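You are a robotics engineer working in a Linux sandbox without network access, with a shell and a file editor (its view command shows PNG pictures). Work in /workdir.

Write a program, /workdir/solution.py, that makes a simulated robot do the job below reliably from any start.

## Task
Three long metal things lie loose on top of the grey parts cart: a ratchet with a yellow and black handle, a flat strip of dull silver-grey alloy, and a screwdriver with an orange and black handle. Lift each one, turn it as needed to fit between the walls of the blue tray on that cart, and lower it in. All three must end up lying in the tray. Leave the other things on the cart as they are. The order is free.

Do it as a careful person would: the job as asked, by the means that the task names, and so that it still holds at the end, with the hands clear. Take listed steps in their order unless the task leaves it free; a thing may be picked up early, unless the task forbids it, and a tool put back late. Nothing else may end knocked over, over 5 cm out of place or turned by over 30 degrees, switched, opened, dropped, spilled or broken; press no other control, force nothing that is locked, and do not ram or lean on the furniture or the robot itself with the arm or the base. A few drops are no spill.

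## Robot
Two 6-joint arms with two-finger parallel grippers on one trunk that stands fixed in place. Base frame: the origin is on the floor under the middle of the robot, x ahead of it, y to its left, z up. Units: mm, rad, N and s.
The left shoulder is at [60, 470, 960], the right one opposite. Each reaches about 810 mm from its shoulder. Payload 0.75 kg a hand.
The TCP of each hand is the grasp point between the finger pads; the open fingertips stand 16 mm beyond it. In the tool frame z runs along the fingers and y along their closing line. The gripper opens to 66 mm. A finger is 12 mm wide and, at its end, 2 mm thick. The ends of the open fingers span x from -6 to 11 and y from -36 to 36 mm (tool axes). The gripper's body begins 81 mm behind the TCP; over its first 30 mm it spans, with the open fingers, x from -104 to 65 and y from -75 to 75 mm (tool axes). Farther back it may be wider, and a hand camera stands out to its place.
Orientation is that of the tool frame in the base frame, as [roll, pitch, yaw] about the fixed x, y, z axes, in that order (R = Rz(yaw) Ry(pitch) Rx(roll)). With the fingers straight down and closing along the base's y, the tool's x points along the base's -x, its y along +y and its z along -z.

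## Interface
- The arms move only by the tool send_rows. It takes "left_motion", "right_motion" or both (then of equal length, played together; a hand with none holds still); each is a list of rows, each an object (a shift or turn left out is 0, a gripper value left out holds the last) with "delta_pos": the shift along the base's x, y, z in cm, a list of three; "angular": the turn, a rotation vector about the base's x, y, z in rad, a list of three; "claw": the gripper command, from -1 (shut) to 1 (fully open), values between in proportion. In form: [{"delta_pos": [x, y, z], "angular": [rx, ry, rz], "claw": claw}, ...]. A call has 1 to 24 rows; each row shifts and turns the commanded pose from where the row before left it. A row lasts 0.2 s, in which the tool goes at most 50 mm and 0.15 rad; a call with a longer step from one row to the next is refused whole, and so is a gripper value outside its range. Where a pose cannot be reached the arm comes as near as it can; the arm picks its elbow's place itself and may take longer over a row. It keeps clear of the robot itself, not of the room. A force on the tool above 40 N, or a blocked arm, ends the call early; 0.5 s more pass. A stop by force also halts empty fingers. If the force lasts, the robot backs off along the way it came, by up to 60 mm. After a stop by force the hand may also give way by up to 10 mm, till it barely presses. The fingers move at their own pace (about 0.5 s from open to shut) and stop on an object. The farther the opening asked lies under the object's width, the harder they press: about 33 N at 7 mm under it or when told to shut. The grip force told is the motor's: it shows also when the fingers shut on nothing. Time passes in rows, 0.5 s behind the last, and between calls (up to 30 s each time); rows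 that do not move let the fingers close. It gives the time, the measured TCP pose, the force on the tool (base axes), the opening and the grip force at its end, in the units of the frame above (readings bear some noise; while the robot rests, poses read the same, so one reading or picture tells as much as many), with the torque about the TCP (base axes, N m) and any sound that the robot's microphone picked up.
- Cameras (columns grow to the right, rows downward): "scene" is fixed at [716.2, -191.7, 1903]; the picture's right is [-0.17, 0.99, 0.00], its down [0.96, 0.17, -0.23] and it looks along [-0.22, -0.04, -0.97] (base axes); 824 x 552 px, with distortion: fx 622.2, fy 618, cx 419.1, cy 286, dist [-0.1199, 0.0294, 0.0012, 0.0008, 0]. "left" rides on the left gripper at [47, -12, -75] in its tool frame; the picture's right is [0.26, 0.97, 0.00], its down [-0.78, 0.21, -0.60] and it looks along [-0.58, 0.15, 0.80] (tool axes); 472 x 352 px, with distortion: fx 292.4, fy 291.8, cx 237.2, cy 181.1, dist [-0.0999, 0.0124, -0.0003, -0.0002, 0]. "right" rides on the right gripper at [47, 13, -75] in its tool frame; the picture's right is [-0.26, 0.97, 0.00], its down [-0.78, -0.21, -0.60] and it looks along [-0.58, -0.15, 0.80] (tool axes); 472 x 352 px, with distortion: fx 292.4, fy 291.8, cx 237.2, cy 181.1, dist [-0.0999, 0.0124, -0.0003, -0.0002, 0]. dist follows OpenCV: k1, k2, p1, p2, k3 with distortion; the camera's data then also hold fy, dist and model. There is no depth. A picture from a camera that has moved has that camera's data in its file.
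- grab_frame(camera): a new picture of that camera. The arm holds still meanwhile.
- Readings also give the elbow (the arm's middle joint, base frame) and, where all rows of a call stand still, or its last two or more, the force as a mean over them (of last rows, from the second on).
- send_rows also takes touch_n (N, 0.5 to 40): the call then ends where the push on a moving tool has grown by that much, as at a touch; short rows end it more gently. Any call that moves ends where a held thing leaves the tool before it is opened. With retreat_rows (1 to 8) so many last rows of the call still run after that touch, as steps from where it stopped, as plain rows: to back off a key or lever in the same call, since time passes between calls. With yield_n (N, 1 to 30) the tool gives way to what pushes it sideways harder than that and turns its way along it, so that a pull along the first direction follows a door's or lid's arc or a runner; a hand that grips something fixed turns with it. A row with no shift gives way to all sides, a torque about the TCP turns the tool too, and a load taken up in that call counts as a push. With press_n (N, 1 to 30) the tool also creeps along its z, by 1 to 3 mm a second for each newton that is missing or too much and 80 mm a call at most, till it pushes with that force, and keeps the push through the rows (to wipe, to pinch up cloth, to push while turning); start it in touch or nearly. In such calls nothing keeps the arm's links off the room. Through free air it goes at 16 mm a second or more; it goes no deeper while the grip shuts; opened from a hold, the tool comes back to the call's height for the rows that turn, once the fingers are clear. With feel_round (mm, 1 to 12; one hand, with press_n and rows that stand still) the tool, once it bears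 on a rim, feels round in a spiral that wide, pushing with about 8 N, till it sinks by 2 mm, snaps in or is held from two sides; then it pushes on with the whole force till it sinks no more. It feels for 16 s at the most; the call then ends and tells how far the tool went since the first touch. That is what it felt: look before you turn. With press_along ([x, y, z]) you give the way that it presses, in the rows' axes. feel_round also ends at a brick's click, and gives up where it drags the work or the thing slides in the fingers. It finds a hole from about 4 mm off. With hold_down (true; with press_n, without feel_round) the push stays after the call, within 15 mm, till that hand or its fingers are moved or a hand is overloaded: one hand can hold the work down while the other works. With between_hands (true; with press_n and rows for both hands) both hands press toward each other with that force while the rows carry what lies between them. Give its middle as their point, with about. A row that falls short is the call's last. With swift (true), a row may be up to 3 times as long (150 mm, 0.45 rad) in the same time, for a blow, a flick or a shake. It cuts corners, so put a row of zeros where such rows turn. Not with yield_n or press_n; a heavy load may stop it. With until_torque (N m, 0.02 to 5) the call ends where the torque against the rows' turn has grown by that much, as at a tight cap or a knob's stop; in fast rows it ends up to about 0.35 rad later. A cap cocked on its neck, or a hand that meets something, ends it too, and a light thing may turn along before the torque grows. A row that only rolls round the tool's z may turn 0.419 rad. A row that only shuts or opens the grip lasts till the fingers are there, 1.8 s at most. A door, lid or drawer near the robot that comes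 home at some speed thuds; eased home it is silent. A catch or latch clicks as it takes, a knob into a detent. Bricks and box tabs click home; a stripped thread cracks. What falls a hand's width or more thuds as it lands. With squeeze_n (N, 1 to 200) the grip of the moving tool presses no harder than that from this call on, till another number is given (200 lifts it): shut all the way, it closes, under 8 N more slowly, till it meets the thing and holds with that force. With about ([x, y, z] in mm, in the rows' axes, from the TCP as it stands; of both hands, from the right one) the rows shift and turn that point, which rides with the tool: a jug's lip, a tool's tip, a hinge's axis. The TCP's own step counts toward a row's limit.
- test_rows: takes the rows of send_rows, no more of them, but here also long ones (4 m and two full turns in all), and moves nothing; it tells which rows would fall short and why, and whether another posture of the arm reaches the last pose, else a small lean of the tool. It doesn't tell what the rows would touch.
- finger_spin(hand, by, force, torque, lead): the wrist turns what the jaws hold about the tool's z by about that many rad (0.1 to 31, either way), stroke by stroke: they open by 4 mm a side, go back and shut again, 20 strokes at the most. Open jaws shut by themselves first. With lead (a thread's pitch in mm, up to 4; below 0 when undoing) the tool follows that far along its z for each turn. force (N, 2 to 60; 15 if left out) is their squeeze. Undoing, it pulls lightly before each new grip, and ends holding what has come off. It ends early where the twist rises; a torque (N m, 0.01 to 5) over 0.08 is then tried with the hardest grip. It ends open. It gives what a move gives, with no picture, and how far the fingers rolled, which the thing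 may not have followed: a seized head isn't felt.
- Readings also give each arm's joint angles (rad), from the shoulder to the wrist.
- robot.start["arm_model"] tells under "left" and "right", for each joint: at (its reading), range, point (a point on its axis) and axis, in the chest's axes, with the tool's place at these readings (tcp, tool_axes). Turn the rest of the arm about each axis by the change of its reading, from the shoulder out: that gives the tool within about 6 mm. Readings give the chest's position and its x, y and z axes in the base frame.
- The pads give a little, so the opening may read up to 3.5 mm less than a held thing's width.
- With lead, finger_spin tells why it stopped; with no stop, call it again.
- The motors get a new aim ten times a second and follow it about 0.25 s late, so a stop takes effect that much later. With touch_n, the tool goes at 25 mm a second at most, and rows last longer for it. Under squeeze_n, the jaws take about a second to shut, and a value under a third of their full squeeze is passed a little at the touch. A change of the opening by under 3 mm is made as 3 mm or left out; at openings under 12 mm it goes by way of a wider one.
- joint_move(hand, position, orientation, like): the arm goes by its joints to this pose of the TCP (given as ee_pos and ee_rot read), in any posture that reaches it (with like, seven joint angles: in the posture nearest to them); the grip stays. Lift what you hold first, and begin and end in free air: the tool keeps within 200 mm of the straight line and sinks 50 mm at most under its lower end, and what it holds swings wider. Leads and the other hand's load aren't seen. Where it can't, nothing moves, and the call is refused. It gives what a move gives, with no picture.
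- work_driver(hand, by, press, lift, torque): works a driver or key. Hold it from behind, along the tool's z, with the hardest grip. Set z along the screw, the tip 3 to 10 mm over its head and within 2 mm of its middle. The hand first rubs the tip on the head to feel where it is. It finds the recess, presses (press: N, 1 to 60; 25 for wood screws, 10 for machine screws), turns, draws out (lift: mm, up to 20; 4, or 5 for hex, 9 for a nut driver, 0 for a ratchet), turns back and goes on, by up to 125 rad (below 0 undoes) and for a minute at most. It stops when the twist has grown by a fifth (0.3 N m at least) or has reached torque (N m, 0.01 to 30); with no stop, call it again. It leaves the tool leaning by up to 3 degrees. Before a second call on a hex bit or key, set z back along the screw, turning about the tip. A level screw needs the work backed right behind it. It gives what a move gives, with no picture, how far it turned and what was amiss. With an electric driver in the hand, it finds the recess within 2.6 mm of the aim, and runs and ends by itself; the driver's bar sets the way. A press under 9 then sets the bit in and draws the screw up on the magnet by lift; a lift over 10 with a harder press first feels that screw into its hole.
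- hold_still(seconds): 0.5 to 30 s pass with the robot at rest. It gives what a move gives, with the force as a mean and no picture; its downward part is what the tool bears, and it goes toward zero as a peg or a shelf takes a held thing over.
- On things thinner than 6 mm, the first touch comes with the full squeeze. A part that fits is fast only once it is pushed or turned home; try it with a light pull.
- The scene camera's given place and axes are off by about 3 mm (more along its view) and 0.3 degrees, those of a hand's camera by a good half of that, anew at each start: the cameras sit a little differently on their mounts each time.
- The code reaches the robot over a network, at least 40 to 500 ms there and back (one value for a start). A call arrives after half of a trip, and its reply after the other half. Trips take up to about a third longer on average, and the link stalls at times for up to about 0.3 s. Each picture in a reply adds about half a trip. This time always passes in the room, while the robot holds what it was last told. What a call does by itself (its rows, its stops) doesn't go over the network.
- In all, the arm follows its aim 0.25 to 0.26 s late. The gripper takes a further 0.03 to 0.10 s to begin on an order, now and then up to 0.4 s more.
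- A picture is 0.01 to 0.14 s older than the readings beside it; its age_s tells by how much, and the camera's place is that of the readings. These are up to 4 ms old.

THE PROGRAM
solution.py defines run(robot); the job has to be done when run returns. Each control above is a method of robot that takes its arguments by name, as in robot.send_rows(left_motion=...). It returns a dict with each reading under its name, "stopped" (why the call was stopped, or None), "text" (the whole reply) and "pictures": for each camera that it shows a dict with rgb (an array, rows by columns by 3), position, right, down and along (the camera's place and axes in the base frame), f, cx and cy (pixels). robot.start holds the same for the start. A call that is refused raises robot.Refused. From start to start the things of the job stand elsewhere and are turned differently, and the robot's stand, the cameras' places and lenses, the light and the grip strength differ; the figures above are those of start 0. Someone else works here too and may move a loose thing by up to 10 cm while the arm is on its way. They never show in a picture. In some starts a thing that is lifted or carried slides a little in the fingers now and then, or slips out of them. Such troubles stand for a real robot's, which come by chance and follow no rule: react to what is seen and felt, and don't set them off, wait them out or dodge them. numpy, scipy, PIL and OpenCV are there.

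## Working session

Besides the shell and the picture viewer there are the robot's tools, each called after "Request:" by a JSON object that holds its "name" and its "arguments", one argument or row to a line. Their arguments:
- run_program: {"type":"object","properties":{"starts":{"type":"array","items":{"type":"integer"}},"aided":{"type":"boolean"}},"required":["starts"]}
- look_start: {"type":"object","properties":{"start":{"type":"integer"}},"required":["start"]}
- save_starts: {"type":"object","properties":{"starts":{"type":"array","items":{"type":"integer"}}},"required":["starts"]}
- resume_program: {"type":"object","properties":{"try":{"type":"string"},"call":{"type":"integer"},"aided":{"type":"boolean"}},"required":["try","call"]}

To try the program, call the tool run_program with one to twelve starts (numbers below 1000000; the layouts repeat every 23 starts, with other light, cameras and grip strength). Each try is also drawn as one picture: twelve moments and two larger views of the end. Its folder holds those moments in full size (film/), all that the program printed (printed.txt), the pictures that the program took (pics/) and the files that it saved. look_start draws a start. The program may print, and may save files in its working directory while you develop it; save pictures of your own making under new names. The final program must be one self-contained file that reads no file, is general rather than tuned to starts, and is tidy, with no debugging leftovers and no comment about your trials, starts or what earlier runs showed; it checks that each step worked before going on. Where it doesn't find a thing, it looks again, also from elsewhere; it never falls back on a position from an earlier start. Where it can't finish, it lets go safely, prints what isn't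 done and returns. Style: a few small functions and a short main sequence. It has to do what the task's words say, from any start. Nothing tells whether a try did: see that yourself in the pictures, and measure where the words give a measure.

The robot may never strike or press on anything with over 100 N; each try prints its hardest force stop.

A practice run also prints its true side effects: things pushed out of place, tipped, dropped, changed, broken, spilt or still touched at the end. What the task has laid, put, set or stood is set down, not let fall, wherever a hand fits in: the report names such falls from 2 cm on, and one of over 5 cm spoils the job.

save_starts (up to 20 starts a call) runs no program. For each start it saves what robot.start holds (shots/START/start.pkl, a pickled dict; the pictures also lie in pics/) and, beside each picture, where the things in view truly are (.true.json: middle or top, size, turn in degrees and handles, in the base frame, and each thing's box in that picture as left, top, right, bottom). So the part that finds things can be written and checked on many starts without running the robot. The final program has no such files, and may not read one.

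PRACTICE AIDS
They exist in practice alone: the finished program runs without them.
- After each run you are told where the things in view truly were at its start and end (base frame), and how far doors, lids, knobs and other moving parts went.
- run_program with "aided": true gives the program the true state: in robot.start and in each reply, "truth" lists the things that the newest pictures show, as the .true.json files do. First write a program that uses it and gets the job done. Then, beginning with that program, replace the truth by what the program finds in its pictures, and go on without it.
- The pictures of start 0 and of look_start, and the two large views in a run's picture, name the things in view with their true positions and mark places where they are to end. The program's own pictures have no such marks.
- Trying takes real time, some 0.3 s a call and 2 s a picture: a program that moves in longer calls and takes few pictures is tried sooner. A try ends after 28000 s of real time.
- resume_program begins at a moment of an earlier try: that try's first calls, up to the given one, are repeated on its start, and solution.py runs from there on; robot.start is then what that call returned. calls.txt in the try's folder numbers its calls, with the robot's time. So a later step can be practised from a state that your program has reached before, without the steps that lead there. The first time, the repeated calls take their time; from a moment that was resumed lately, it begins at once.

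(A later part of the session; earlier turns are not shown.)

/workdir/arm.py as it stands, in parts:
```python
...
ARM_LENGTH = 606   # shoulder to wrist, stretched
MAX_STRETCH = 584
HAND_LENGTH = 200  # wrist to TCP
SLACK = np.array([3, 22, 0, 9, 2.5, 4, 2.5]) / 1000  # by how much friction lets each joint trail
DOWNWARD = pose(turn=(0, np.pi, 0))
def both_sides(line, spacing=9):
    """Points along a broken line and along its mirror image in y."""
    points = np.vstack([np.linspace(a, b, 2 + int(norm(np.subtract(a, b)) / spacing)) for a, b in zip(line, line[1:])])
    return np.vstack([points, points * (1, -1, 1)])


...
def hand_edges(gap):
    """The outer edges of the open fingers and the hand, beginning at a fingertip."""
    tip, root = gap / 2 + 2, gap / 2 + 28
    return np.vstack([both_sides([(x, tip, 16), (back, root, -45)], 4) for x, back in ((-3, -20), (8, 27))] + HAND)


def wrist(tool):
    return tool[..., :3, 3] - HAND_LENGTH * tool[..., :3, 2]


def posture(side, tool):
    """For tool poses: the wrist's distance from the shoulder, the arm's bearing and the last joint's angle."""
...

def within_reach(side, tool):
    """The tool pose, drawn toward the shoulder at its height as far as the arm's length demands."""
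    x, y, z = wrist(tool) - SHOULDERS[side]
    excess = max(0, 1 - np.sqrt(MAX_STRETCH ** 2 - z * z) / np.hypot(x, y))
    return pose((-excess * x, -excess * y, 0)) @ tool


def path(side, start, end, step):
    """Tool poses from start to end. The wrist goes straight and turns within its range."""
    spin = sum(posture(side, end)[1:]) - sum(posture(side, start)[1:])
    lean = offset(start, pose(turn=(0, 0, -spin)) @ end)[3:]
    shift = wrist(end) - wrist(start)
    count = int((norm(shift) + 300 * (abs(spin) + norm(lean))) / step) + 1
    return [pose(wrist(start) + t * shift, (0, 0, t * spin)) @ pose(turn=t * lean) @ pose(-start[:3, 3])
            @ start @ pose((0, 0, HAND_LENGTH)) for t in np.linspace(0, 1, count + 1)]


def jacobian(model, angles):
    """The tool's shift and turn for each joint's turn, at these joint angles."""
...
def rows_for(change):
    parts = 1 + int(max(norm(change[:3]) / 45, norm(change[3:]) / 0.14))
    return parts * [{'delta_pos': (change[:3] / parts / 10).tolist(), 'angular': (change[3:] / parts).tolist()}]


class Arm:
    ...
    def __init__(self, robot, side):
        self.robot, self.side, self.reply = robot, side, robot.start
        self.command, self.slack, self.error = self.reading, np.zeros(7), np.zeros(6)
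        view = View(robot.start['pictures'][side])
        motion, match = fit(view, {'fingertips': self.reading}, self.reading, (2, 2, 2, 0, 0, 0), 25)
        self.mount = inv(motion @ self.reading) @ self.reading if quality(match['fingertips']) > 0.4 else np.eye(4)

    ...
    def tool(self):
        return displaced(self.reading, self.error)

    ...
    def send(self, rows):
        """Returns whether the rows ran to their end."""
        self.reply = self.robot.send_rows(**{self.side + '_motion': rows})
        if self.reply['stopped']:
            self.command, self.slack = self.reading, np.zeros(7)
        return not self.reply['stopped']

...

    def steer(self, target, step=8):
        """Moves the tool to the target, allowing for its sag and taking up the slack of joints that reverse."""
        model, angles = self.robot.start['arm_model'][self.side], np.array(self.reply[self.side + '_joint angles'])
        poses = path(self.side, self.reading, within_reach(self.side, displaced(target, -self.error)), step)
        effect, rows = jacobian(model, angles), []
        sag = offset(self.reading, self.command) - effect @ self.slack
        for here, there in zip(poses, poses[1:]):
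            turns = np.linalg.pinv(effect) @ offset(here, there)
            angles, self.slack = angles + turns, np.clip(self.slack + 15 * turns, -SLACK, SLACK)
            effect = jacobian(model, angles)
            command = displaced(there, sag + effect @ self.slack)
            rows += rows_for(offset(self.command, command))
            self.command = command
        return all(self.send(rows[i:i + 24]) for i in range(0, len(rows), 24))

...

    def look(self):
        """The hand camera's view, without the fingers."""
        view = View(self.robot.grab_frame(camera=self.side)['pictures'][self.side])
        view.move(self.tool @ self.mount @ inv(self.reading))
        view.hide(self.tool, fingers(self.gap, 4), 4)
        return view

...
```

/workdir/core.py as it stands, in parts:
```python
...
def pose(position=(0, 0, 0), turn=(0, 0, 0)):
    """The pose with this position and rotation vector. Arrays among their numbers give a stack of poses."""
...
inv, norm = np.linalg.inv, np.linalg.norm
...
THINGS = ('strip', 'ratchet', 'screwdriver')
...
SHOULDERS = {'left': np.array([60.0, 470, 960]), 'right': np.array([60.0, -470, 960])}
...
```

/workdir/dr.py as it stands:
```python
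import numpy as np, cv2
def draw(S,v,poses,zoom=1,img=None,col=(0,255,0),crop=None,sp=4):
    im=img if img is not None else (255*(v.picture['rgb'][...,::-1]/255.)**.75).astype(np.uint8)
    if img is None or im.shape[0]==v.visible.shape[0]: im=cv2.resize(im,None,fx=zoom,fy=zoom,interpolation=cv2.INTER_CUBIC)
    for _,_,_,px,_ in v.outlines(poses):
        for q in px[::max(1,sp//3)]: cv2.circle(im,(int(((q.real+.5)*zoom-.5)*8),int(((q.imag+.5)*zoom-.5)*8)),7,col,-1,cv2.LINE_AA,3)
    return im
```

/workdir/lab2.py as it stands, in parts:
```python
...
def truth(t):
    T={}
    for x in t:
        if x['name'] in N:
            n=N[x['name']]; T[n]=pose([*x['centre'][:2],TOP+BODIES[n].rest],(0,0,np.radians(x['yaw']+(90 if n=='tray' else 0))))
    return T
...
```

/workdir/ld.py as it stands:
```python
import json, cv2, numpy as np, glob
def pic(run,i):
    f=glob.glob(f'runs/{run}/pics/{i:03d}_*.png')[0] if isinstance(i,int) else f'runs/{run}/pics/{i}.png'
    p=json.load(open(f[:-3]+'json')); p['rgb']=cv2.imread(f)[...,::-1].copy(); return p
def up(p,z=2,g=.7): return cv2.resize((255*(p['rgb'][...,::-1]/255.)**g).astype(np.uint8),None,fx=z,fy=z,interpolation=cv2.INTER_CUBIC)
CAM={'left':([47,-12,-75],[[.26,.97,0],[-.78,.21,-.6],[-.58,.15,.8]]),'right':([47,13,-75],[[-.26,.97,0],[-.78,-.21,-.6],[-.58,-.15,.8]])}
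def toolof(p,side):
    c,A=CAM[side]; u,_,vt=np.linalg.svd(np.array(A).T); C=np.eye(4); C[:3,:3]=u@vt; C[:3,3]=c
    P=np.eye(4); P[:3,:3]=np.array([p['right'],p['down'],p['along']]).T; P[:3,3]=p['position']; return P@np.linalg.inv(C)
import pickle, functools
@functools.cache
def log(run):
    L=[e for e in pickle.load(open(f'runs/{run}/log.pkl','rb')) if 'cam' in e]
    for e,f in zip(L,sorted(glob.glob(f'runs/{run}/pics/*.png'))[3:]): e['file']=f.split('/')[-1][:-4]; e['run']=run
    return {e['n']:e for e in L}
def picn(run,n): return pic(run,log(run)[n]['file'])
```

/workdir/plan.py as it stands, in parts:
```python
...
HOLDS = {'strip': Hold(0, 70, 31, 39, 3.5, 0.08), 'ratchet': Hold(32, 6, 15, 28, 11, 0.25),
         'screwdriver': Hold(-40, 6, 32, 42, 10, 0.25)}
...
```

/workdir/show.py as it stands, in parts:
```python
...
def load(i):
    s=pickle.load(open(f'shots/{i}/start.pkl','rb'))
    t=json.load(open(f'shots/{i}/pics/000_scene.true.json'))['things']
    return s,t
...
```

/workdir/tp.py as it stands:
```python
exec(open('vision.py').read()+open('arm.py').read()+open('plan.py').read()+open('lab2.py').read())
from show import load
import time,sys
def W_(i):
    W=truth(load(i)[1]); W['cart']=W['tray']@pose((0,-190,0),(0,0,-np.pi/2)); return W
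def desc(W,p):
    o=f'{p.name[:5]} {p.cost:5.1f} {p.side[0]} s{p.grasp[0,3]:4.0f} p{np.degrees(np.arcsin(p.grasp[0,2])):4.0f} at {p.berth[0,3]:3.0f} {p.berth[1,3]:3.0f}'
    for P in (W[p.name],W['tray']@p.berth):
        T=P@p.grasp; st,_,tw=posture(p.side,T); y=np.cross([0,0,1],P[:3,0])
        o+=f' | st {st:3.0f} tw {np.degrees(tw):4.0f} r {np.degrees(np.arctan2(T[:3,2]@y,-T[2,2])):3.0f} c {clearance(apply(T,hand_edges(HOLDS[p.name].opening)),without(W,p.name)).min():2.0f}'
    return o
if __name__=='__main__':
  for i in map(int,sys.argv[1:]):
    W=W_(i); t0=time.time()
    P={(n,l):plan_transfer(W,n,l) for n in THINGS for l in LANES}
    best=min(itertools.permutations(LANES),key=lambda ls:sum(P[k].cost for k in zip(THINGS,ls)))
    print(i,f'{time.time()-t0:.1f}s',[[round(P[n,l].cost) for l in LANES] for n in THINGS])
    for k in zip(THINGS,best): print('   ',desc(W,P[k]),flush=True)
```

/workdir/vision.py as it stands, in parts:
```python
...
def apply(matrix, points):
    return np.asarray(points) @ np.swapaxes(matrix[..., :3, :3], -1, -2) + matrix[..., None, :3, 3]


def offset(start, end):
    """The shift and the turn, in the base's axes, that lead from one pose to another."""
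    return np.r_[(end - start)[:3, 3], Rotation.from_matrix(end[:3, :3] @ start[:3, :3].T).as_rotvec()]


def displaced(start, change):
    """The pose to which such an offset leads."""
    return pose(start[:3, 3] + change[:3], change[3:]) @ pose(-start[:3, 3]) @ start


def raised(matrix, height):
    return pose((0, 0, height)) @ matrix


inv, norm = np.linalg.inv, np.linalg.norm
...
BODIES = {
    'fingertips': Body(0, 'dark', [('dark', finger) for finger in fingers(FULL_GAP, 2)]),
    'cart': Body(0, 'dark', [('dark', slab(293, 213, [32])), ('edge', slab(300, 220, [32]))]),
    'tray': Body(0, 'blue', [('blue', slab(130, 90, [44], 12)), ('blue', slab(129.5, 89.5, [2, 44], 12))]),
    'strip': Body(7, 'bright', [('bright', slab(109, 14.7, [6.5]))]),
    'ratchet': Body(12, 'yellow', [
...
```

```bash
cd /workdir && cat t6.py lab2.py show.py && ls runs/010_start13 runs/010_start13/film
```

```text
from core import *
from ld import *
from dr import draw
import pickle
@functools.cache
def mount(run,side):
    p=pic(run,'000_'+side); T=toolof(p,side); v=View(p); m,_=fit(v,{'fingertips':T},T,(2,2,2,0,0,0),25); return inv(m@T)@T
def fake(e):
    a=Arm.__new__(Arm); a.mount=mount(e['run'],e['side']); a.side=e['side']; a.reply=e['reply']; a.error=e['error']; return a
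class R:
    def __init__(s,p): s.p=p
    def grab_frame(s,camera): return {'pictures':{camera:s.p}}
def crop(im,v,c,z,h=75,w=105):
    q=v.project(c); x,y=int(q.real),int(q.imag); im=cv2.copyMakeBorder(im,h*z,h*z,w*z,w*z,0); return im[y*z:(y+2*h)*z,x*z:(x+2*w)*z]
def grid(ims,n):
    ims=ims+[ims[0]*0]*(-len(ims)%n); cv2.imwrite('r.png',np.vstack([np.hstack(ims[i:i+n]) for i in range(0,len(ims),n)]))


import pickle
np.set_printoptions(precision=1,suppress=True,linewidth=200)
N={'ratchet':'ratchet','parts tray':'tray','dull alloy trim strip':'strip','cross screwdriver':'screwdriver'}
def truth(t):
    T={}
    for x in t:
        if x['name'] in N:
            n=N[x['name']]; T[n]=pose([*x['centre'][:2],TOP+BODIES[n].rest],(0,0,np.radians(x['yaw']+(90 if n=='tray' else 0))))
    return T
def rel(a,b):
    d=inv(a)@b; return f'{d[:3,3]} {np.degrees(Rotation.from_matrix(d[:3,:3]).as_rotvec())}'
import pickle, json, numpy as np, cv2, sys
def load(i):
    s=pickle.load(open(f'shots/{i}/start.pkl','rb'))
    t=json.load(open(f'shots/{i}/pics/000_scene.true.json'))['things']
    return s,t
if __name__=='__main__':
    ims=[]
    for i in range(23):
        s,t=load(i)
        p=s['pictures']['scene']
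        print(i,p['rgb'].shape,p['position'],p['along'],p['f'],s['left_ee_pos'],s['right_ee_pos'],s['chest position'])
        for x in t: print('    ',x['name'],x['centre'],x['size'],x['yaw'],x['tilt'],x['foot_top_z'],x.get('handles'))
        im=cv2.resize(p['rgb'][...,::-1].copy(),(824,552)); cv2.putText(im,str(i),(10,30),0,1,(0,255,255),2); ims.append(im)
    ims.append(ims[0]*0)
    for k in range(4):
        a=ims[6*k:6*k+6]
        cv2.imwrite(f'm{k}.png',np.vstack([np.hstack(a[j:j+2]) for j in (0,2,4)]))
runs/010_start13:
calls.txt
film
film.png
log.pkl
pics
printed.txt
solution.py
trace.txt

runs/010_start13/film:
00_0s.png
01_12s.png
02_38s.png
03_55s.png
04_68s.png
05_93s.png
06_110s.png
07_141s.png
08_170s.png
09_206s.png
10_239s.png
11_270s.png
```

```bash
cd /workdir && export OMP_NUM_THREADS=1 && (python tp.py 0 1 2 3 4 5 6 7 8 9 10 11 > /tmp/a.txt & python tp.py 12 13 14 15 16 17 18 19 20 21 22 > /tmp/b.txt; wait); cat /tmp/a.txt /tmp/b.txt
```

```text
0 3.8s [[24, 23, 21], [9, 12, 8], [13, 11, 10]]
    strip  22.7 l s -51 p  21 at  -1  44 | st 567 tw  -34 r  -0 c  2 | st 555 tw   97 r   5 c  6
    ratch   8.8 r s  31 p -34 at  -5 -40 | st 547 tw   -5 r   5 c 22 | st 557 tw  -20 r   2 c  6
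    screw  10.0 l s -42 p   8 at  -0  -0 | st 556 tw    7 r  -2 c  3 | st 545 tw   91 r -10 c 29
1 3.8s [[40, 46, 29], [2, 3, 2], [12, 12, 11]]
    strip  29.0 l s -56 p  20 at   0   2 | st 570 tw  -16 r   0 c  1 | st 551 tw -117 r  25 c 11
    ratch   2.3 r s  32 p -21 at  -1 -46 | st 550 tw   13 r   6 c 22 | st 535 tw   -6 r  10 c  9
    screw  12.2 r s -40 p  12 at  -0  45 | st 469 tw -105 r  -0 c  2 | st 555 tw    1 r  10 c  7
2 3.8s [[8, 7, 7], [10, 13, 10], [8, 8, 7]]
    strip   7.2 l s -39 p   5 at  -1  45 | st 551 tw  -19 r   0 c  4 | st 524 tw   98 r   8 c  8
    ratch  10.4 r s  34 p -34 at  -2 -40 | st 559 tw   -0 r  10 c 16 | st 558 tw  -12 r   3 c  6
    screw   6.9 l s -40 p   5 at  -1   1 | st 547 tw   18 r  -2 c  3 | st 533 tw   98 r  -2 c 35
3 3.5s [[5, 5, 5], [5, 5, 5], [7, 7, 6]]
    strip   5.1 l s -22 p   3 at   0  45 | st 543 tw  -24 r   0 c  4 | st 468 tw   91 r   5 c  7
    ratch   4.7 l s  32 p   1 at   1 -47 | st 553 tw  -93 r  28 c  7 | st 439 tw  -97 r  28 c 23
    screw   6.1 l s -40 p  -1 at   0   0 | st 512 tw   15 r  -1 c  3 | st 487 tw   90 r  -2 c 37
4 3.5s [[32, 38, 26], [4, 5, 4], [19, 22, 18]]
    strip  25.5 l s -52 p  20 at   3  -2 | st 567 tw  -21 r   1 c  1 | st 555 tw -120 r  22 c 16
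    ratch   5.1 r s  33 p -30 at  -1  42 | st 556 tw   21 r  -3 c 30 | st 542 tw   -6 r  -8 c  8
    screw  19.1 r s -41 p  20 at  -4 -42 | st 509 tw -112 r   1 c  1 | st 560 tw   -8 r  -8 c  8
5 3.7s [[8, 8, 7], [10, 11, 10], [6, 6, 5]]
    strip   7.9 l s -37 p   7 at   0  46 | st 553 tw  -28 r   0 c  3 | st 502 tw   92 r   9 c  9
    ratch   9.7 l s  32 p   0 at   0 -47 | st 567 tw   84 r  31 c  5 | st 476 tw   80 r  24 c 23
    screw   5.4 l s -40 p  -2 at   0   0 | st 528 tw   11 r  -0 c  4 | st 516 tw   85 r  -0 c 37
6 3.7s [[6, 7, 6], [7, 8, 7], [7, 6, 6]]
    strip   5.9 l s -27 p   5 at   0  -0 | st 549 tw  -24 r   1 c  3 | st 508 tw   93 r  -0 c 39
    ratch   7.0 l s  32 p   2 at  -0 -46 | st 560 tw  -96 r  30 c  6 | st 443 tw -100 r  31 c 21
    screw   6.2 l s -40 p  -1 at   0  44 | st 524 tw   14 r  -1 c  3 | st 489 tw  -99 r  -5 c  7
7 3.9s [[28, 26, 24], [7, 9, 6], [15, 13, 11]]
    strip  25.7 l s -57 p  21 at  -4  40 | st 569 tw  -33 r   0 c  2 | st 555 tw   99 r   2 c  6
    ratch   6.7 r s  33 p -32 at  -0 -42 | st 545 tw   -6 r   7 c 22 | st 560 tw  -22 r   5 c  7
    screw  11.3 l s -41 p   9 at   0   2 | st 560 tw    8 r  -2 c  3 | st 542 tw   94 r -13 c 26
8 3.5s [[12, 11, 11], [8, 9, 6], [9, 8, 8]]
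    strip  11.1 l s -45 p  13 at   1  44 | st 551 tw  -26 r   0 c  2 | st 534 tw   99 r   6 c  7
    ratch   7.7 r s  35 p -33 at   0 -40 | st 545 tw    6 r  -1 c 29 | st 554 tw  -18 r   2 c  6
    screw   7.7 l s -41 p   5 at   1  -0 | st 551 tw   13 r  -1 c  3 | st 547 tw   93 r  -2 c 36
9 3.2s [[7, 7, 6], [14, 16, 15], [8, 7, 6]]
    strip   6.8 l s -35 p   6 at   1  45 | st 549 tw  -22 r   0 c  4 | st 510 tw -101 r  -6 c  7
    ratch  14.3 l s  30 p   1 at  -1 -46 | st 573 tw  -91 r  32 c  5 | st 450 tw  -93 r  35 c 19
    screw   6.4 l s -40 p   4 at   1   1 | st 533 tw   16 r  -1 c  3 | st 534 tw -100 r  -1 c 38
10 3.7s [[52, 57, 41], [14, 15, 12], [33, 32, 30]]
    strip  41.1 l s -60 p  26 at  -1   9 | st 569 tw  -29 r  -0 c  0 | st 553 tw  124 r -24 c  9
    ratch  13.9 r s  30 p -39 at   4 -42 | st 562 tw   18 r   5 c 15 | st 560 tw   -6 r   6 c  6
    screw  31.9 r s -40 p  25 at  -8  43 | st 541 tw -112 r   1 c  0 | st 571 tw    4 r  18 c 10
11 3.8s [[47, 48, 35], [5, 6, 4], [24, 24, 23]]
    strip  34.5 l s -60 p  24 at  -2   5 | st 572 tw  -30 r  -1 c  1 | st 556 tw  120 r -21 c 12
    ratch   4.7 r s  33 p -31 at  -1 -45 | st 549 tw    7 r   6 c 22 | st 551 tw  -16 r  10 c  8
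    screw  23.8 r s -40 p  23 at  -5  43 | st 528 tw -116 r   1 c  0 | st 563 tw   -3 r  14 c  9
12 4.0s [[39, 37, 27], [4, 5, 3], [19, 20, 18]]
    strip  27.3 l s -58 p  21 at  -1  -2 | st 570 tw  -26 r   0 c  2 | st 555 tw  116 r -21 c 17
    ratch   4.7 r s  34 p -29 at  -2  45 | st 548 tw   20 r  -7 c 33 | st 546 tw  -11 r  -9 c  7
    screw  18.5 r s -41 p  17 at  -6 -42 | st 518 tw -113 r  -1 c  2 | st 563 tw  -11 r  -6 c  7
13 3.9s [[5, 4, 4], [73, 75, 71], [35, 35, 25]]
    strip   4.2 l s  -8 p   1 at   0  45 | st 500 tw   18 r  -1 c  4 | st 534 tw  -54 r  -7 c  8
    ratch  72.5 l s  29 p  21 at  -3 -51 | st 579 tw  111 r  31 c -2 | st 531 tw  114 r  15 c 11
    screw  25.5 r s -41 p  17 at  -4  -2 | st 533 tw  -62 r  -1 c  2 | st 570 tw   29 r -26 c  9
14 3.8s [[28, 30, 21], [1, 1, 1], [10, 11, 10]]
    strip  21.2 l s -52 p  19 at   2   2 | st 562 tw  -18 r  -0 c  2 | st 551 tw -116 r  21 c 18
    ratch   1.4 r s  32 p -18 at   1  45 | st 541 tw   16 r  -3 c 31 | st 538 tw   -7 r  -7 c  8
    screw  10.2 r s -39 p   9 at   0 -43 | st 465 tw -106 r  -2 c  3 | st 553 tw   -8 r  -8 c  8
15 3.6s [[38, 40, 31], [2, 3, 2], [14, 15, 14]]
    strip  30.8 l s -58 p  22 at  -1   1 | st 571 tw  -29 r   1 c  1 | st 553 tw  117 r -19 c 15
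    ratch   2.7 r s  33 p -24 at  -1  46 | st 533 tw    9 r  -4 c 31 | st 548 tw  -14 r -10 c  9
    screw  14.3 r s -41 p  15 at  -4 -43 | st 505 tw -118 r  -1 c  2 | st 554 tw  -17 r  -7 c  7
16 3.6s [[7, 6, 6], [7, 8, 6], [10, 9, 8]]
    strip   6.4 l s -32 p   6 at   0  44 | st 546 tw  -15 r   1 c  4 | st 524 tw  102 r   4 c  8
    ratch   6.9 r s  34 p -33 at  -2 -44 | st 555 tw    3 r  13 c 14 | st 550 tw   -9 r   7 c  6
    screw   8.2 l s -41 p  10 at   1  -1 | st 551 tw   25 r   1 c  3 | st 533 tw -100 r   4 c 36
17 3.9s [[15, 14, 12], [4, 5, 4], [16, 16, 15]]
    strip  11.8 l s -41 p  14 at   0   1 | st 554 tw  -12 r   1 c  3 | st 543 tw -101 r  13 c 26
    ratch   3.6 r s  32 p -29 at  -0 -46 | st 549 tw   13 r  10 c 19 | st 535 tw   -8 r  12 c  9
    screw  16.0 r s -40 p  18 at  -4  45 | st 494 tw -107 r  -0 c  2 | st 556 tw    4 r  12 c  7
18 3.8s [[8, 8, 7], [7, 8, 7], [7, 7, 6]]
    strip   8.0 l s -42 p   7 at   1  45 | st 553 tw  -32 r   0 c  4 | st 515 tw -111 r  -8 c  8
    ratch   7.0 l s  32 p  -2 at   0 -45 | st 561 tw   83 r  29 c  6 | st 449 tw   77 r  29 c 22
    screw   5.9 l s -40 p  -2 at   1  -0 | st 510 tw    7 r  -1 c  3 | st 509 tw   81 r   0 c 37
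19 3.9s [[11, 11, 10], [8, 10, 6], [8, 7, 6]]
    strip  11.4 l s -47 p  10 at   2 -46 | st 557 tw  -28 r   1 c  3 | st 546 tw   96 r -11 c 10
    ratch   5.9 r s  34 p -30 at  -2  -1 | st 542 tw    6 r  -7 c 32 | st 560 tw  -18 r -11 c  7
    screw   6.6 l s -40 p   1 at  -2  43 | st 546 tw   11 r  -0 c  3 | st 521 tw   88 r   6 c  8
20 3.5s [[26, 27, 20], [9, 9, 6], [23, 23, 22]]
    strip  20.1 l s -50 p  19 at  -1  -1 | st 559 tw  -18 r   1 c  2 | st 554 tw -112 r  19 c 22
    ratch   8.6 r s  32 p -34 at  -1  42 | st 560 tw   20 r   6 c 21 | st 544 tw   -2 r  -4 c  6
    screw  22.6 r s -42 p  22 at  -2 -42 | st 515 tw -110 r   1 c  1 | st 565 tw   -5 r -11 c  9
21 3.3s [[23, 21, 18], [3, 3, 3], [16, 17, 16]]
    strip  17.8 l s -54 p  15 at   2   1 | st 561 tw  -20 r   0 c  3 | st 549 tw -115 r  18 c 22
    ratch   3.2 r s  32 p -26 at   0  45 | st 549 tw   18 r  -4 c 31 | st 544 tw   -7 r  -9 c  8
    screw  16.0 r s -39 p  17 at  -1 -42 | st 502 tw -111 r  -1 c  1 | st 563 tw   -9 r  -8 c  8
22 3.9s [[14, 12, 12], [3, 4, 3], [17, 18, 16]]
    strip  11.7 l s -39 p  14 at   2  42 | st 552 tw  -16 r   0 c  2 | st 547 tw -100 r  -2 c  6
    ratch   3.2 r s  32 p -27 at   1 -45 | st 546 tw   10 r   6 c 23 | st 541 tw  -11 r   9 c  8
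    screw  15.7 l s -40 p  17 at  -0  -0 | st 562 tw   25 r  -1 c  2 | st 549 tw  116 r -14 c 27
```

View /workdir/runs/010_start13/film.png

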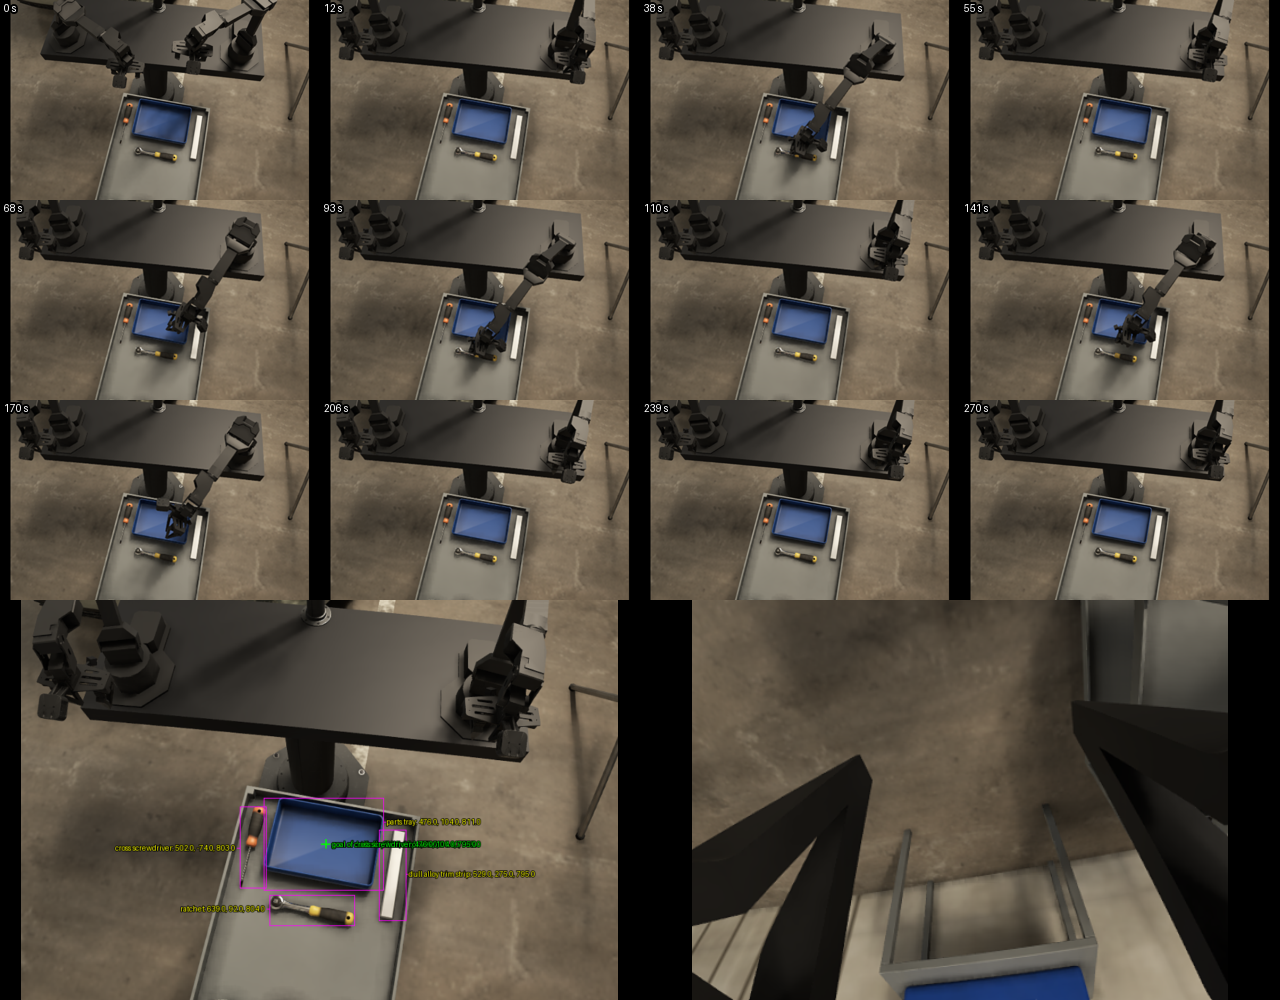

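```bash
cd /workdir && export OMP_NUM_THREADS=1 && cat > geo.py <<'E'
from tp import *
for i in range(23):
    W=W_(i)
    print(i,'tray',W['tray'][:2,3],'cart yaw %.0f'%np.degrees(np.arctan2(W['cart'][1,0],W['cart'][0,0])), *[f"{n[:3]} {W[n][:2,3]} d {[int(norm((W[n]@pose((HOLDS[n].middle,0,0)))[:2,3]-s[:2])) for s in SHOULDERS.values()]}" for n in THINGS])
E
python geo.py; cat runs/010_start13/printed.txt runs/010_start19/printed.txt
```

```text
0 tray [500.  82.] cart yaw -51 str [660. 162.] d [674, 871] rat [601. -42.] d [741, 657] scr [389. -60.] d [584, 535]
1 tray [491.   1.] cart yaw -44 str [642.  98.] d [690, 813] rat [ 605. -111.] d [798, 621] scr [ 397. -152.] d [669, 463]
2 tray [461. 114.] cart yaw -42 str [608. 217.] d [603, 878] rat [580.   7.] d [696, 673] scr [374. -44.] d [564, 534]
3 tray [441. 159.] cart yaw -44 str [591. 257.] d [572, 900] rat [556.  48.] d [650, 685] scr [348.   5.] d [508, 565]
4 tray [502.  38.] cart yaw -45 str [653. 135.] d [681, 847] rat [616. -74.] d [778, 651] scr [ 408. -115.] d [641, 499]
5 tray [480. 167.] cart yaw -44 str [631. 264.] d [607, 929] rat [594.  55.] d [673, 716] scr [386.  15.] d [520, 592]
6 tray [487. 196.] cart yaw -38 str [627. 309.] d [589, 963] rat [613.  97.] d [665, 760] scr [410.  34.] d [520, 617]
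7 tray [501.  73.] cart yaw -51 str [663. 151.] d [682, 865] rat [601. -52.] d [748, 651] scr [389. -68.] d [590, 529]
8 tray [471.  98.] cart yaw -47 str [627. 187.] d [633, 867] rat [580. -20.] d [713, 655] scr [370. -50.] d [566, 530]
9 tray [464. 136.] cart yaw -42 str [612. 238.] d [598, 897] rat [582.  28.] d [683, 689] scr [376. -21.] d [545, 555]
10 tray [538.  52.] cart yaw -45 str [689. 149.] d [706, 882] rat [651. -60.] d [792, 687] scr [ 443. -100.] d [647, 533]
11 tray [516.  42.] cart yaw -48 str [673. 128.] d [701, 856] rat [622. -78.] d [783, 653] scr [ 412. -104.] d [634, 512]
12 tray [502.  39.] cart yaw -48 str [658. 127.] d [689, 844] rat [609. -80.] d [776, 641] scr [ 399. -109.] d [631, 500]
13 tray [476. 104.] cart yaw -4 str [529. 275.] d [507, 880] rat [635.  92.] d [704, 780] scr [502. -74.] d [674, 566]
14 tray [467.   5.] cart yaw -46 str [621.  97.] d [673, 797] rat [ 578. -111.] d [780, 598] scr [ 369. -146.] d [651, 451]
15 tray [487.  27.] cart yaw -52 str [649. 104.] d [693, 822] rat [586. -99.] d [772, 611] scr [ 374. -113.] d [622, 484]
16 tray [455.  99.] cart yaw -39 str [595. 211.] d [594, 866] rat [580.  -1.] d [704, 668] scr [377. -62.] d [581, 519]
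17 tray [475.  46.] cart yaw -39 str [617. 156.] d [639, 837] rat [599. -55.] d [756, 649] scr [ 395. -115.] d [637, 486]
18 tray [467. 162.] cart yaw -49 str [625. 246.] d [607, 912] rat [571.  41.] d [662, 690] scr [360.  18.] d [502, 586]
19 tray [462. 104.] cart yaw -50 str [622. 186.] d [629, 863] rat [564. -19.] d [699, 644] scr [353. -38.] d [547, 534]
20 tray [507.  50.] cart yaw -41 str [651. 157.] d [668, 861] rat [628. -54.] d [774, 672] scr [ 423. -108.] d [644, 511]
21 tray [480.  40.] cart yaw -45 str [632. 135.] d [662, 832] rat [593. -74.] d [762, 632] scr [ 384. -113.] d [628, 485]
22 tray [466.  57.] cart yaw -42 str [614. 159.] d [635, 838] rat [585. -51.] d [741, 640] scr [ 378. -100.] d [614, 490]
PLAN #3 ratch  99.9 l s  28 p  21 at  -5 -43 | st 582 tw  112 r  31 c -3 | st 504 tw  118 r  24 c 24
  pick False 23
PLAN #27 ratch  75.6 l s  28 p  22 at   1 -52 | st 580 tw  110 r  30 c -2 | st 496 tw  108 r  27 c 18
  pick False 44
PLAN #48 ratch 103.0 l s  28 p  21 at  -7 -47 | st 582 tw  110 r  31 c -4 | st 507 tw  118 r  24 c 21
  pick False 63
PLAN #67 ratch 122.1 l s  27 p  18 at  -2 -47 | st 582 tw  -69 r  33 c -5 | st 507 tw  -63 r  24 c 20
  pick False 72
PLAN #77 ratch 122.4 l s  27 p  18 at  -2 -47 | st 582 tw  -69 r  33 c -5 | st 507 tw  -63 r  24 c 20
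  pick False 82
PLAN #87 ratch 122.3 l s  27 p  18 at  -1 -47 | st 582 tw  -68 r  33 c -5 | st 499 tw  -52 r  28 c 22
  pick False 92
PLAN #97 ratch 122.3 l s  27 p  18 at  -2 -47 | st 582 tw  -69 r  33 c -5 | st 507 tw  -63 r  24 c 20
  pick False 102
PLAN #3 strip  10.1 l s  44 p -11 at   0  44 | st 553 tw  -29 r  -1 c  3 | st 538 tw -110 r   6 c  8
PLAN #37 ratch   7.3 r s  34 p -31 at  -3  -4 | st 542 tw   -5 r  -2 c 29 | st 562 tw  -22 r  -7 c  7
  pick False 43
PLAN #47 ratch  65.8 r s  35 p -45 at   9 -37 | st 580 tw    1 r   1 c 13 | st 544 tw  -30 r   2 c  3
PLAN #80 screw 158.2 l s -41 p  13 at   1  41 | st 458 tw -141 r  20 c -7 | st 500 tw  -84 r  23 c  7
  pick False 89
PLAN #94 screw 152.8 l s -41 p   9 at  -2  40 | st 476 tw -145 r  19 c -7 | st 507 tw  -86 r  23 c  6
  pick False 103
PLAN #108 screw 154.4 l s -38 p   9 at   2  40 | st 482 tw -147 r  18 c -6 | st 504 tw  -87 r  21 c  6
  pick False 120
PLAN #125 screw 125.2 l s -39 p  -4 at  -1  37 | st 533 tw   25 r  18 c -5 | st 538 tw   88 r  27 c  7
  pick False 139
```

```bash
cd /workdir && mkdir -p v010 && cp vision.py arm.py plan.py main.py debug.py v010/ && python - <<'E'
import re
s=open('arm.py').read()
s=s.replace("MAX_STRETCH = 584\n","MAX_STRETCH = 578  # beyond it, the joints' friction reads as a force that stops the arm\n")
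a=s.index("def within_reach"); b=s.index("def path")
s=s[:a]+'''def within_reach(side, tool, reach):
    """The tool pose, leant about its TCP toward the shoulder until the wrist is within this reach."""
    axis = np.cross(SHOULDERS[side] - tool[:3, 3], tool[:3, 2])
    leant = [displaced(tool, np.r_[0, 0, 0, angle * axis / norm(axis)]) for angle in np.arange(0, 0.3, 0.004)]
    return next((each for each in leant if posture(side, each)[0] < reach), leant[-1])


'''+s[b:]
s=s.replace("self.command, self.slack, self.error = self.reading, np.zeros(7), np.zeros(6)\n","self.command, self.slack, self.error, self.reach = self.reading, np.zeros(7), np.zeros(6), MAX_STRETCH\n")
a=s.index("    def steer"); b=s.index("    def look(self)")
s=s[:a]+'''    def follow(self, poses):
        """Leads the readings through these poses, allowing for sag and taking up the slack of joints that reverse."""
        model, angles = self.robot.start['arm_model'][self.side], np.array(self.reply[self.side + '_joint angles'])
        effect, rows = jacobian(model, angles), []
        sag = offset(self.reading, self.command) - effect @ self.slack
        for here, there in zip(poses, poses[1:]):
            turns = np.linalg.pinv(effect) @ offset(here, there)
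            angles, self.slack = angles + turns, np.clip(self.slack + 15 * turns, -SLACK, SLACK)
            effect = jacobian(model, angles)
            command = displaced(there, sag + effect @ self.slack)
            rows += rows_for(offset(self.command, command))
            self.command = command
        return all(self.send(rows[i:i + 24]) for i in range(0, len(rows), 24))

    def steer(self, target, step=8):
        """Moves the tool to the target and returns False if it is stopped. A stretched arm tries again more bent."""
        while True:
            end = within_reach(self.side, displaced(target, -self.error), self.reach)
            poses = path(self.side, self.reading, end, step)
            if self.follow(poses):
                return True
            stretch = min(posture(self.side, poses)[0].max(), self.reach)
            if 'force' not in self.reply['stopped'] or stretch < 560:
                return False
            self.reach = stretch - 10

    def centre(self, target):
        """Steers to the target and works off the miss. Returns False if something holds the hand up."""
        for _ in range(3):
            free = self.steer(target)
            miss = offset(target, self.tool)[:3]
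            if not free or miss[2] > 8:
                return False
            if norm(miss / (1.5, 1.5, 12)) < 1:
                break
        return norm(miss) < 12

    def park(self):
        self.error, self.reach = np.zeros(6), MAX_STRETCH
        self.steer(pose((300, 0.9 * SHOULDERS[self.side][1], 1060)) @ DOWNWARD, 40)

'''+s[b:]
s=s.replace('''    return [pose(wrist(start) + t * shift, (0, 0, t * spin)) @ pose(turn=t * lean) @ pose(-start[:3, 3])
            @ start @ pose((0, 0, HAND_LENGTH)) for t in np.linspace(0, 1, count + 1)]''','''    return np.array([pose(wrist(start) + t * shift, (0, 0, t * spin)) @ pose(turn=t * lean) @ pose(-start[:3, 3])
                     @ start @ pose((0, 0, HAND_LENGTH)) for t in np.linspace(0, 1, count + 1)])''')
open('arm.py','w').write(s)
E
cat > plan.py <<'E'


# ---------------------------------------------------------------- planning

# A stretch of a thing that can be pinched: its middle and half length along the thing, its width, the opening
# to come with, how far the fingertips pass the thing's axis, and how far the hand may roll about that axis.
Hold = namedtuple('Hold', 'name middle leeway width opening bite roll')
LIFT_HOLDS = [Hold('strip', 0, 70, 31, 39, 3.5, 0.08), Hold('ratchet', 32, 6, 15, 28, 11, 0.25),
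              Hold('screwdriver', -40, 6, 32, 42, 10, 0.25)]
PULL_HOLDS = [Hold('strip', -85, 18, 31, 39, 3.5, 0.08), Hold('strip', 85, 18, 31, 39, 3.5, 0.08),
              Hold('ratchet', -60, 25, 30, 42, 9, 0.25), Hold('ratchet', 35, 22, 15, 28, 11, 0.25),
              Hold('screwdriver', -65, 22, 34, 44, 10, 0.25), Hold('screwdriver', 45, 30, 5, 20, 11, 0.25)]
WALLS = {'cart': (296.5, 216.5, 7, 32), 'tray': (128.5, 88.5, 3, 45)}  # half length and width, thickness, height
BLOCKS = {name: [(points.min(0), points.max(0)) for _, points in BODIES[name].parts] for name in THINGS}
TRAY_FLOOR = 4
LANES = (-46, 46, 0)
BOTH_WAYS = (0, np.pi)

# The grasp is the tool's pose in the thing's frame, the berth the thing's pose in the tray's frame.
# A plan without a berth pulls the thing to the place from which it is to be lifted.
Plan = namedtuple('Plan', 'hold side flip grasp place lane berth cost')


def clearance(points, world):
    """Each point's distance from the nearest thing or wall, negative beyond a wall as seen from the first point."""
    room = np.inf
    for name, place in world.items():
        x, y, z = np.moveaxis(apply(inv(place), points), -1, 0)
        if name in WALLS:
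            half_x, half_y, thickness, height = WALLS[name]
            inside = np.minimum(half_x - abs(x), half_y - abs(y))
            side = 1 if name == 'cart' else np.sign(inside[..., :1])
            room = np.minimum(room, np.maximum(side * inside - thickness / 2, z - height))
        for low, high in BLOCKS.get(name, ()):
            room = np.minimum(room, np.max([low[0] - x, x - high[0], abs(y) - high[1], z - high[2]], 0))
    return room


def without(world, name):
    return {key: place for key, place in world.items() if key != name}


def crowding(points, world, margin):
    """A cost that grows as the points come nearer to anything than the margin."""
    return norm(np.maximum(margin - clearance(points, world), 0), 8, axis=-1) ** 3 / (6 * margin)


def hand_cost(world, hold, side, tool):
    """The cost of tool poses at a thing: a stretched arm, a wound-up wrist, a hand lying flat or near a wall."""
    stretch, _, twist = posture(side, raised(tool, 20))
    excess = [(stretch - 535) / 22, (stretch - 568) / 4, (abs(twist) - 2) / 0.3, (0.76 + tool[..., 2, 2]) / 0.025]
    edges = apply(tool, hand_edges(hold.opening))
    return (np.maximum(excess, 0) ** 3).sum(0) + crowding(edges, without(world, hold.name), 9)


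def room_cost(world, name, place):
    """The cost of poses of a thing that lie near a wall or another thing."""
    edges = both_sides([(x, high[1], 0) for low, high in BLOCKS[name] for x in (low[0], high[0])])
    return crowding(apply(place, edges), without(world, name), 14) / 2


def grasp_for(hold, flip, choice):
    """Tool poses in a thing's frame; choice sets the place along it and the hand's pitch and roll."""
    along, pitch, roll = hold.middle + hold.leeway * np.tanh(choice[0] / 2), 0.3 * choice[1], hold.roll * choice[2]
    bite = np.minimum(hold.bite, (BODIES[hold.name].rest - hold.opening / 2 * abs(np.sin(roll))) / np.cos(roll))
    height = 16 * np.cos(pitch) + 6 * abs(np.sin(pitch)) - bite
    return (pose((along, 0, 0), (0, 0, flip)) @ pose(turn=(roll, 0, 0))
            @ pose((0, 0, height), (0, -pitch, 0)) @ DOWNWARD)


def refined(draft, size, *options):
    """Yields the cheapest plan draft(choice, *option) for each set of options, by a shrinking random search."""
    for option in itertools.product(*options):
        rng, best = np.random.default_rng(0), np.zeros((size, 12))
        for spread in np.geomspace(1.2, 0.08, 12):
            choices = np.c_[best, np.repeat(best, 8, 1) + spread * rng.normal(size=(size, 96))]
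            costs = draft(choices, *option).cost + (choices ** 2).sum(0)
            best = choices[:, costs.argsort()[:12]]
        yield draft(best[:, 0], *option)._replace(cost=costs.min())


def transfers(world, hold, lane, movable=False):
    """Plans to lift a thing into a lane of the tray: from where it lies or, if movable, from a handier place."""
    def draft(choice, side, flip, way):
        x, y, roll, pitch, yaw = (choice[3:8].T * (5, 5, 0.2, 0.025, 0.03)).T
        berth = pose((x, lane + y, TRAY_FLOOR + BODIES[name].rest), (0, 0, way + yaw)) @ pose(turn=(roll, pitch, 0))
        place = world[name] @ pose((25 * choice[8], 8 * choice[9], 0)) if movable else world[name]
        grasp, goal = grasp_for(hold, flip, choice), world['tray'] @ berth
        cost = sum(hand_cost(world, hold, side, at @ grasp) for at in (place, goal)) + room_cost(world, name, goal)
        return Plan(hold, side, flip, grasp, place, lane, berth, cost + (movable and room_cost(world, name, place)))
    name = hold.name
    return refined(draft, 8 + 2 * movable, SHOULDERS, BOTH_WAYS, BOTH_WAYS)


def pulls(world, transfer):
    """Plans to pull a thing over the cart's top to the place where this transfer begins."""
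    def draft(choice, hold, side, flip):
        grasp = grasp_for(hold, flip, choice)
        cost = np.maximum(*(hand_cost(world, hold, side, at @ grasp) for at in (world[name], transfer.place)))
        return Plan(hold, side, flip, grasp, transfer.place, None, None, cost + transfer.cost)
    name = transfer.hold.name
    return refined(draft, 3, [hold for hold in PULL_HOLDS if hold.name == name], SHOULDERS, BOTH_WAYS)


def plan_next(world, names, failed):
    """Shares out the lanes among these things. The hardest goes first, unless it is so hard that it needs room."""
    def price(plan):
        return plan.cost + sum(15 * (plan[:3] == other[:3]) for other in failed)

    best = {(hold.name, lane): min(transfers(world, hold, lane), key=price)
            for hold in LIFT_HOLDS if hold.name in names for lane in LANES}
    shares = [[best[pair] for pair in zip(names, lanes)] for lanes in itertools.permutations(LANES)]
    plans = []
    for plan in min(shares, key=lambda share: sum(map(price, share))):
        if price(plan) > 45:
            plan = min([plan, *pulls(world, min(transfers(world, plan.hold, plan.lane, True), key=price))], key=price)
        plans.append(plan)
    return max([plan for plan in plans if price(plan) < 55] or [min(plans, key=price)], key=price)
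E
cat > tp.py <<'E'
exec(open('vision.py').read()+open('arm.py').read()+open('plan.py').read()+open('lab2.py').read())
from show import load
import time,sys
def W_(i):
    W=truth(load(i)[1]); W['cart']=W['tray']@pose((0,-190,0),(0,0,-np.pi/2)); return W
exec(open('desc.py').read())
def play(W):
    names=list(THINGS); out=[]
    for _ in range(6):
        if not names: break
        p=plan_next(W,names,[]); out.append((p,desc(W,p))); n=p.hold.name
        if p.berth is None: W[n]=p.place
        else:
            b=p.berth; W[n]=W['tray']@pose(b[:3,3],(0,0,np.arctan2(b[1,0],b[0,0]))); names.remove(n)
    return out
if __name__=='__main__':
  for i in map(int,sys.argv[1:]):
    t0=time.time(); o=play(W_(i)); print(i,f'{time.time()-t0:.1f}s')
    for p,d in o: print('   ',d,flush=True)
E
cat > desc.py <<'E'
def desc(W,p):
    n=p.hold.name; pull=p.berth is None; e=(inv(W[n])@p.place) if pull else p.berth
    o=f'{n[:5]} {p.cost:5.1f} {p.side[0]}{int(p.flip>0)} s{p.grasp[0,3]:4.0f} p{np.degrees(np.arcsin(p.grasp[0,2])):4.0f} {"PULL" if pull else "at"} {e[0,3]:3.0f} {e[1,3]:3.0f}'
    for P in (W[n],p.place if pull else W['tray']@p.berth):
        T=P@p.grasp; st,_,tw=posture(p.side,T); y=np.cross([0,0,1],P[:3,0])
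        o+=f' | st {st:3.0f} tw {np.degrees(tw):4.0f} r {np.degrees(np.arctan2(T[:3,2]@y,-T[2,2])):3.0f} c {clearance(apply(T,hand_edges(p.hold.opening)),without(W,n)).min():2.0f}'
    return o
E
export OMP_NUM_THREADS=1; python tp.py 13 10 0
```

```text
13 10.3s
    screw  26.5 r0 s -42 p  19 at  -5  -5 | st 531 tw  -64 r  -2 c  1 | st 568 tw   29 r -26 c  8
    ratch  36.0 l1 s -66 p  23 PULL -49  -0 | st 563 tw   94 r  22 c  6 | st 547 tw   86 r  22 c  5
    ratch  17.1 l0 s  31 p  16 at   0  48 | st 568 tw  -68 r  29 c  4 | st 553 tw  130 r   7 c  9
    strip   6.5 l0 s -19 p   4 at   1 -49 | st 480 tw   21 r   0 c  4 | st 547 tw  -54 r  10 c  6
10 6.5s
    strip  40.1 l0 s -61 p  25 at  -6   5 | st 569 tw  -29 r  -0 c  0 | st 564 tw  122 r -23 c  9
    screw  37.7 r0 s -41 p  25 at -11 -45 | st 546 tw -111 r   0 c  0 | st 570 tw   -4 r  -7 c  3
    ratch  24.1 r1 s  32 p -36 at   1  48 | st 566 tw    7 r  13 c 10 | st 564 tw   -7 r  -7 c  2
0 6.9s
    strip  21.0 l0 s -54 p  19 at  -2   1 | st 568 tw  -33 r   0 c  1 | st 542 tw  105 r -11 c 26
    screw  15.8 l0 s -40 p   8 at   2  48 | st 559 tw    7 r  -2 c  3 | st 555 tw   87 r   6 c  4
    ratch  10.8 r1 s  33 p -34 at  -5 -47 | st 546 tw  -10 r   9 c 18 | st 561 tw  -23 r   7 c  4
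```

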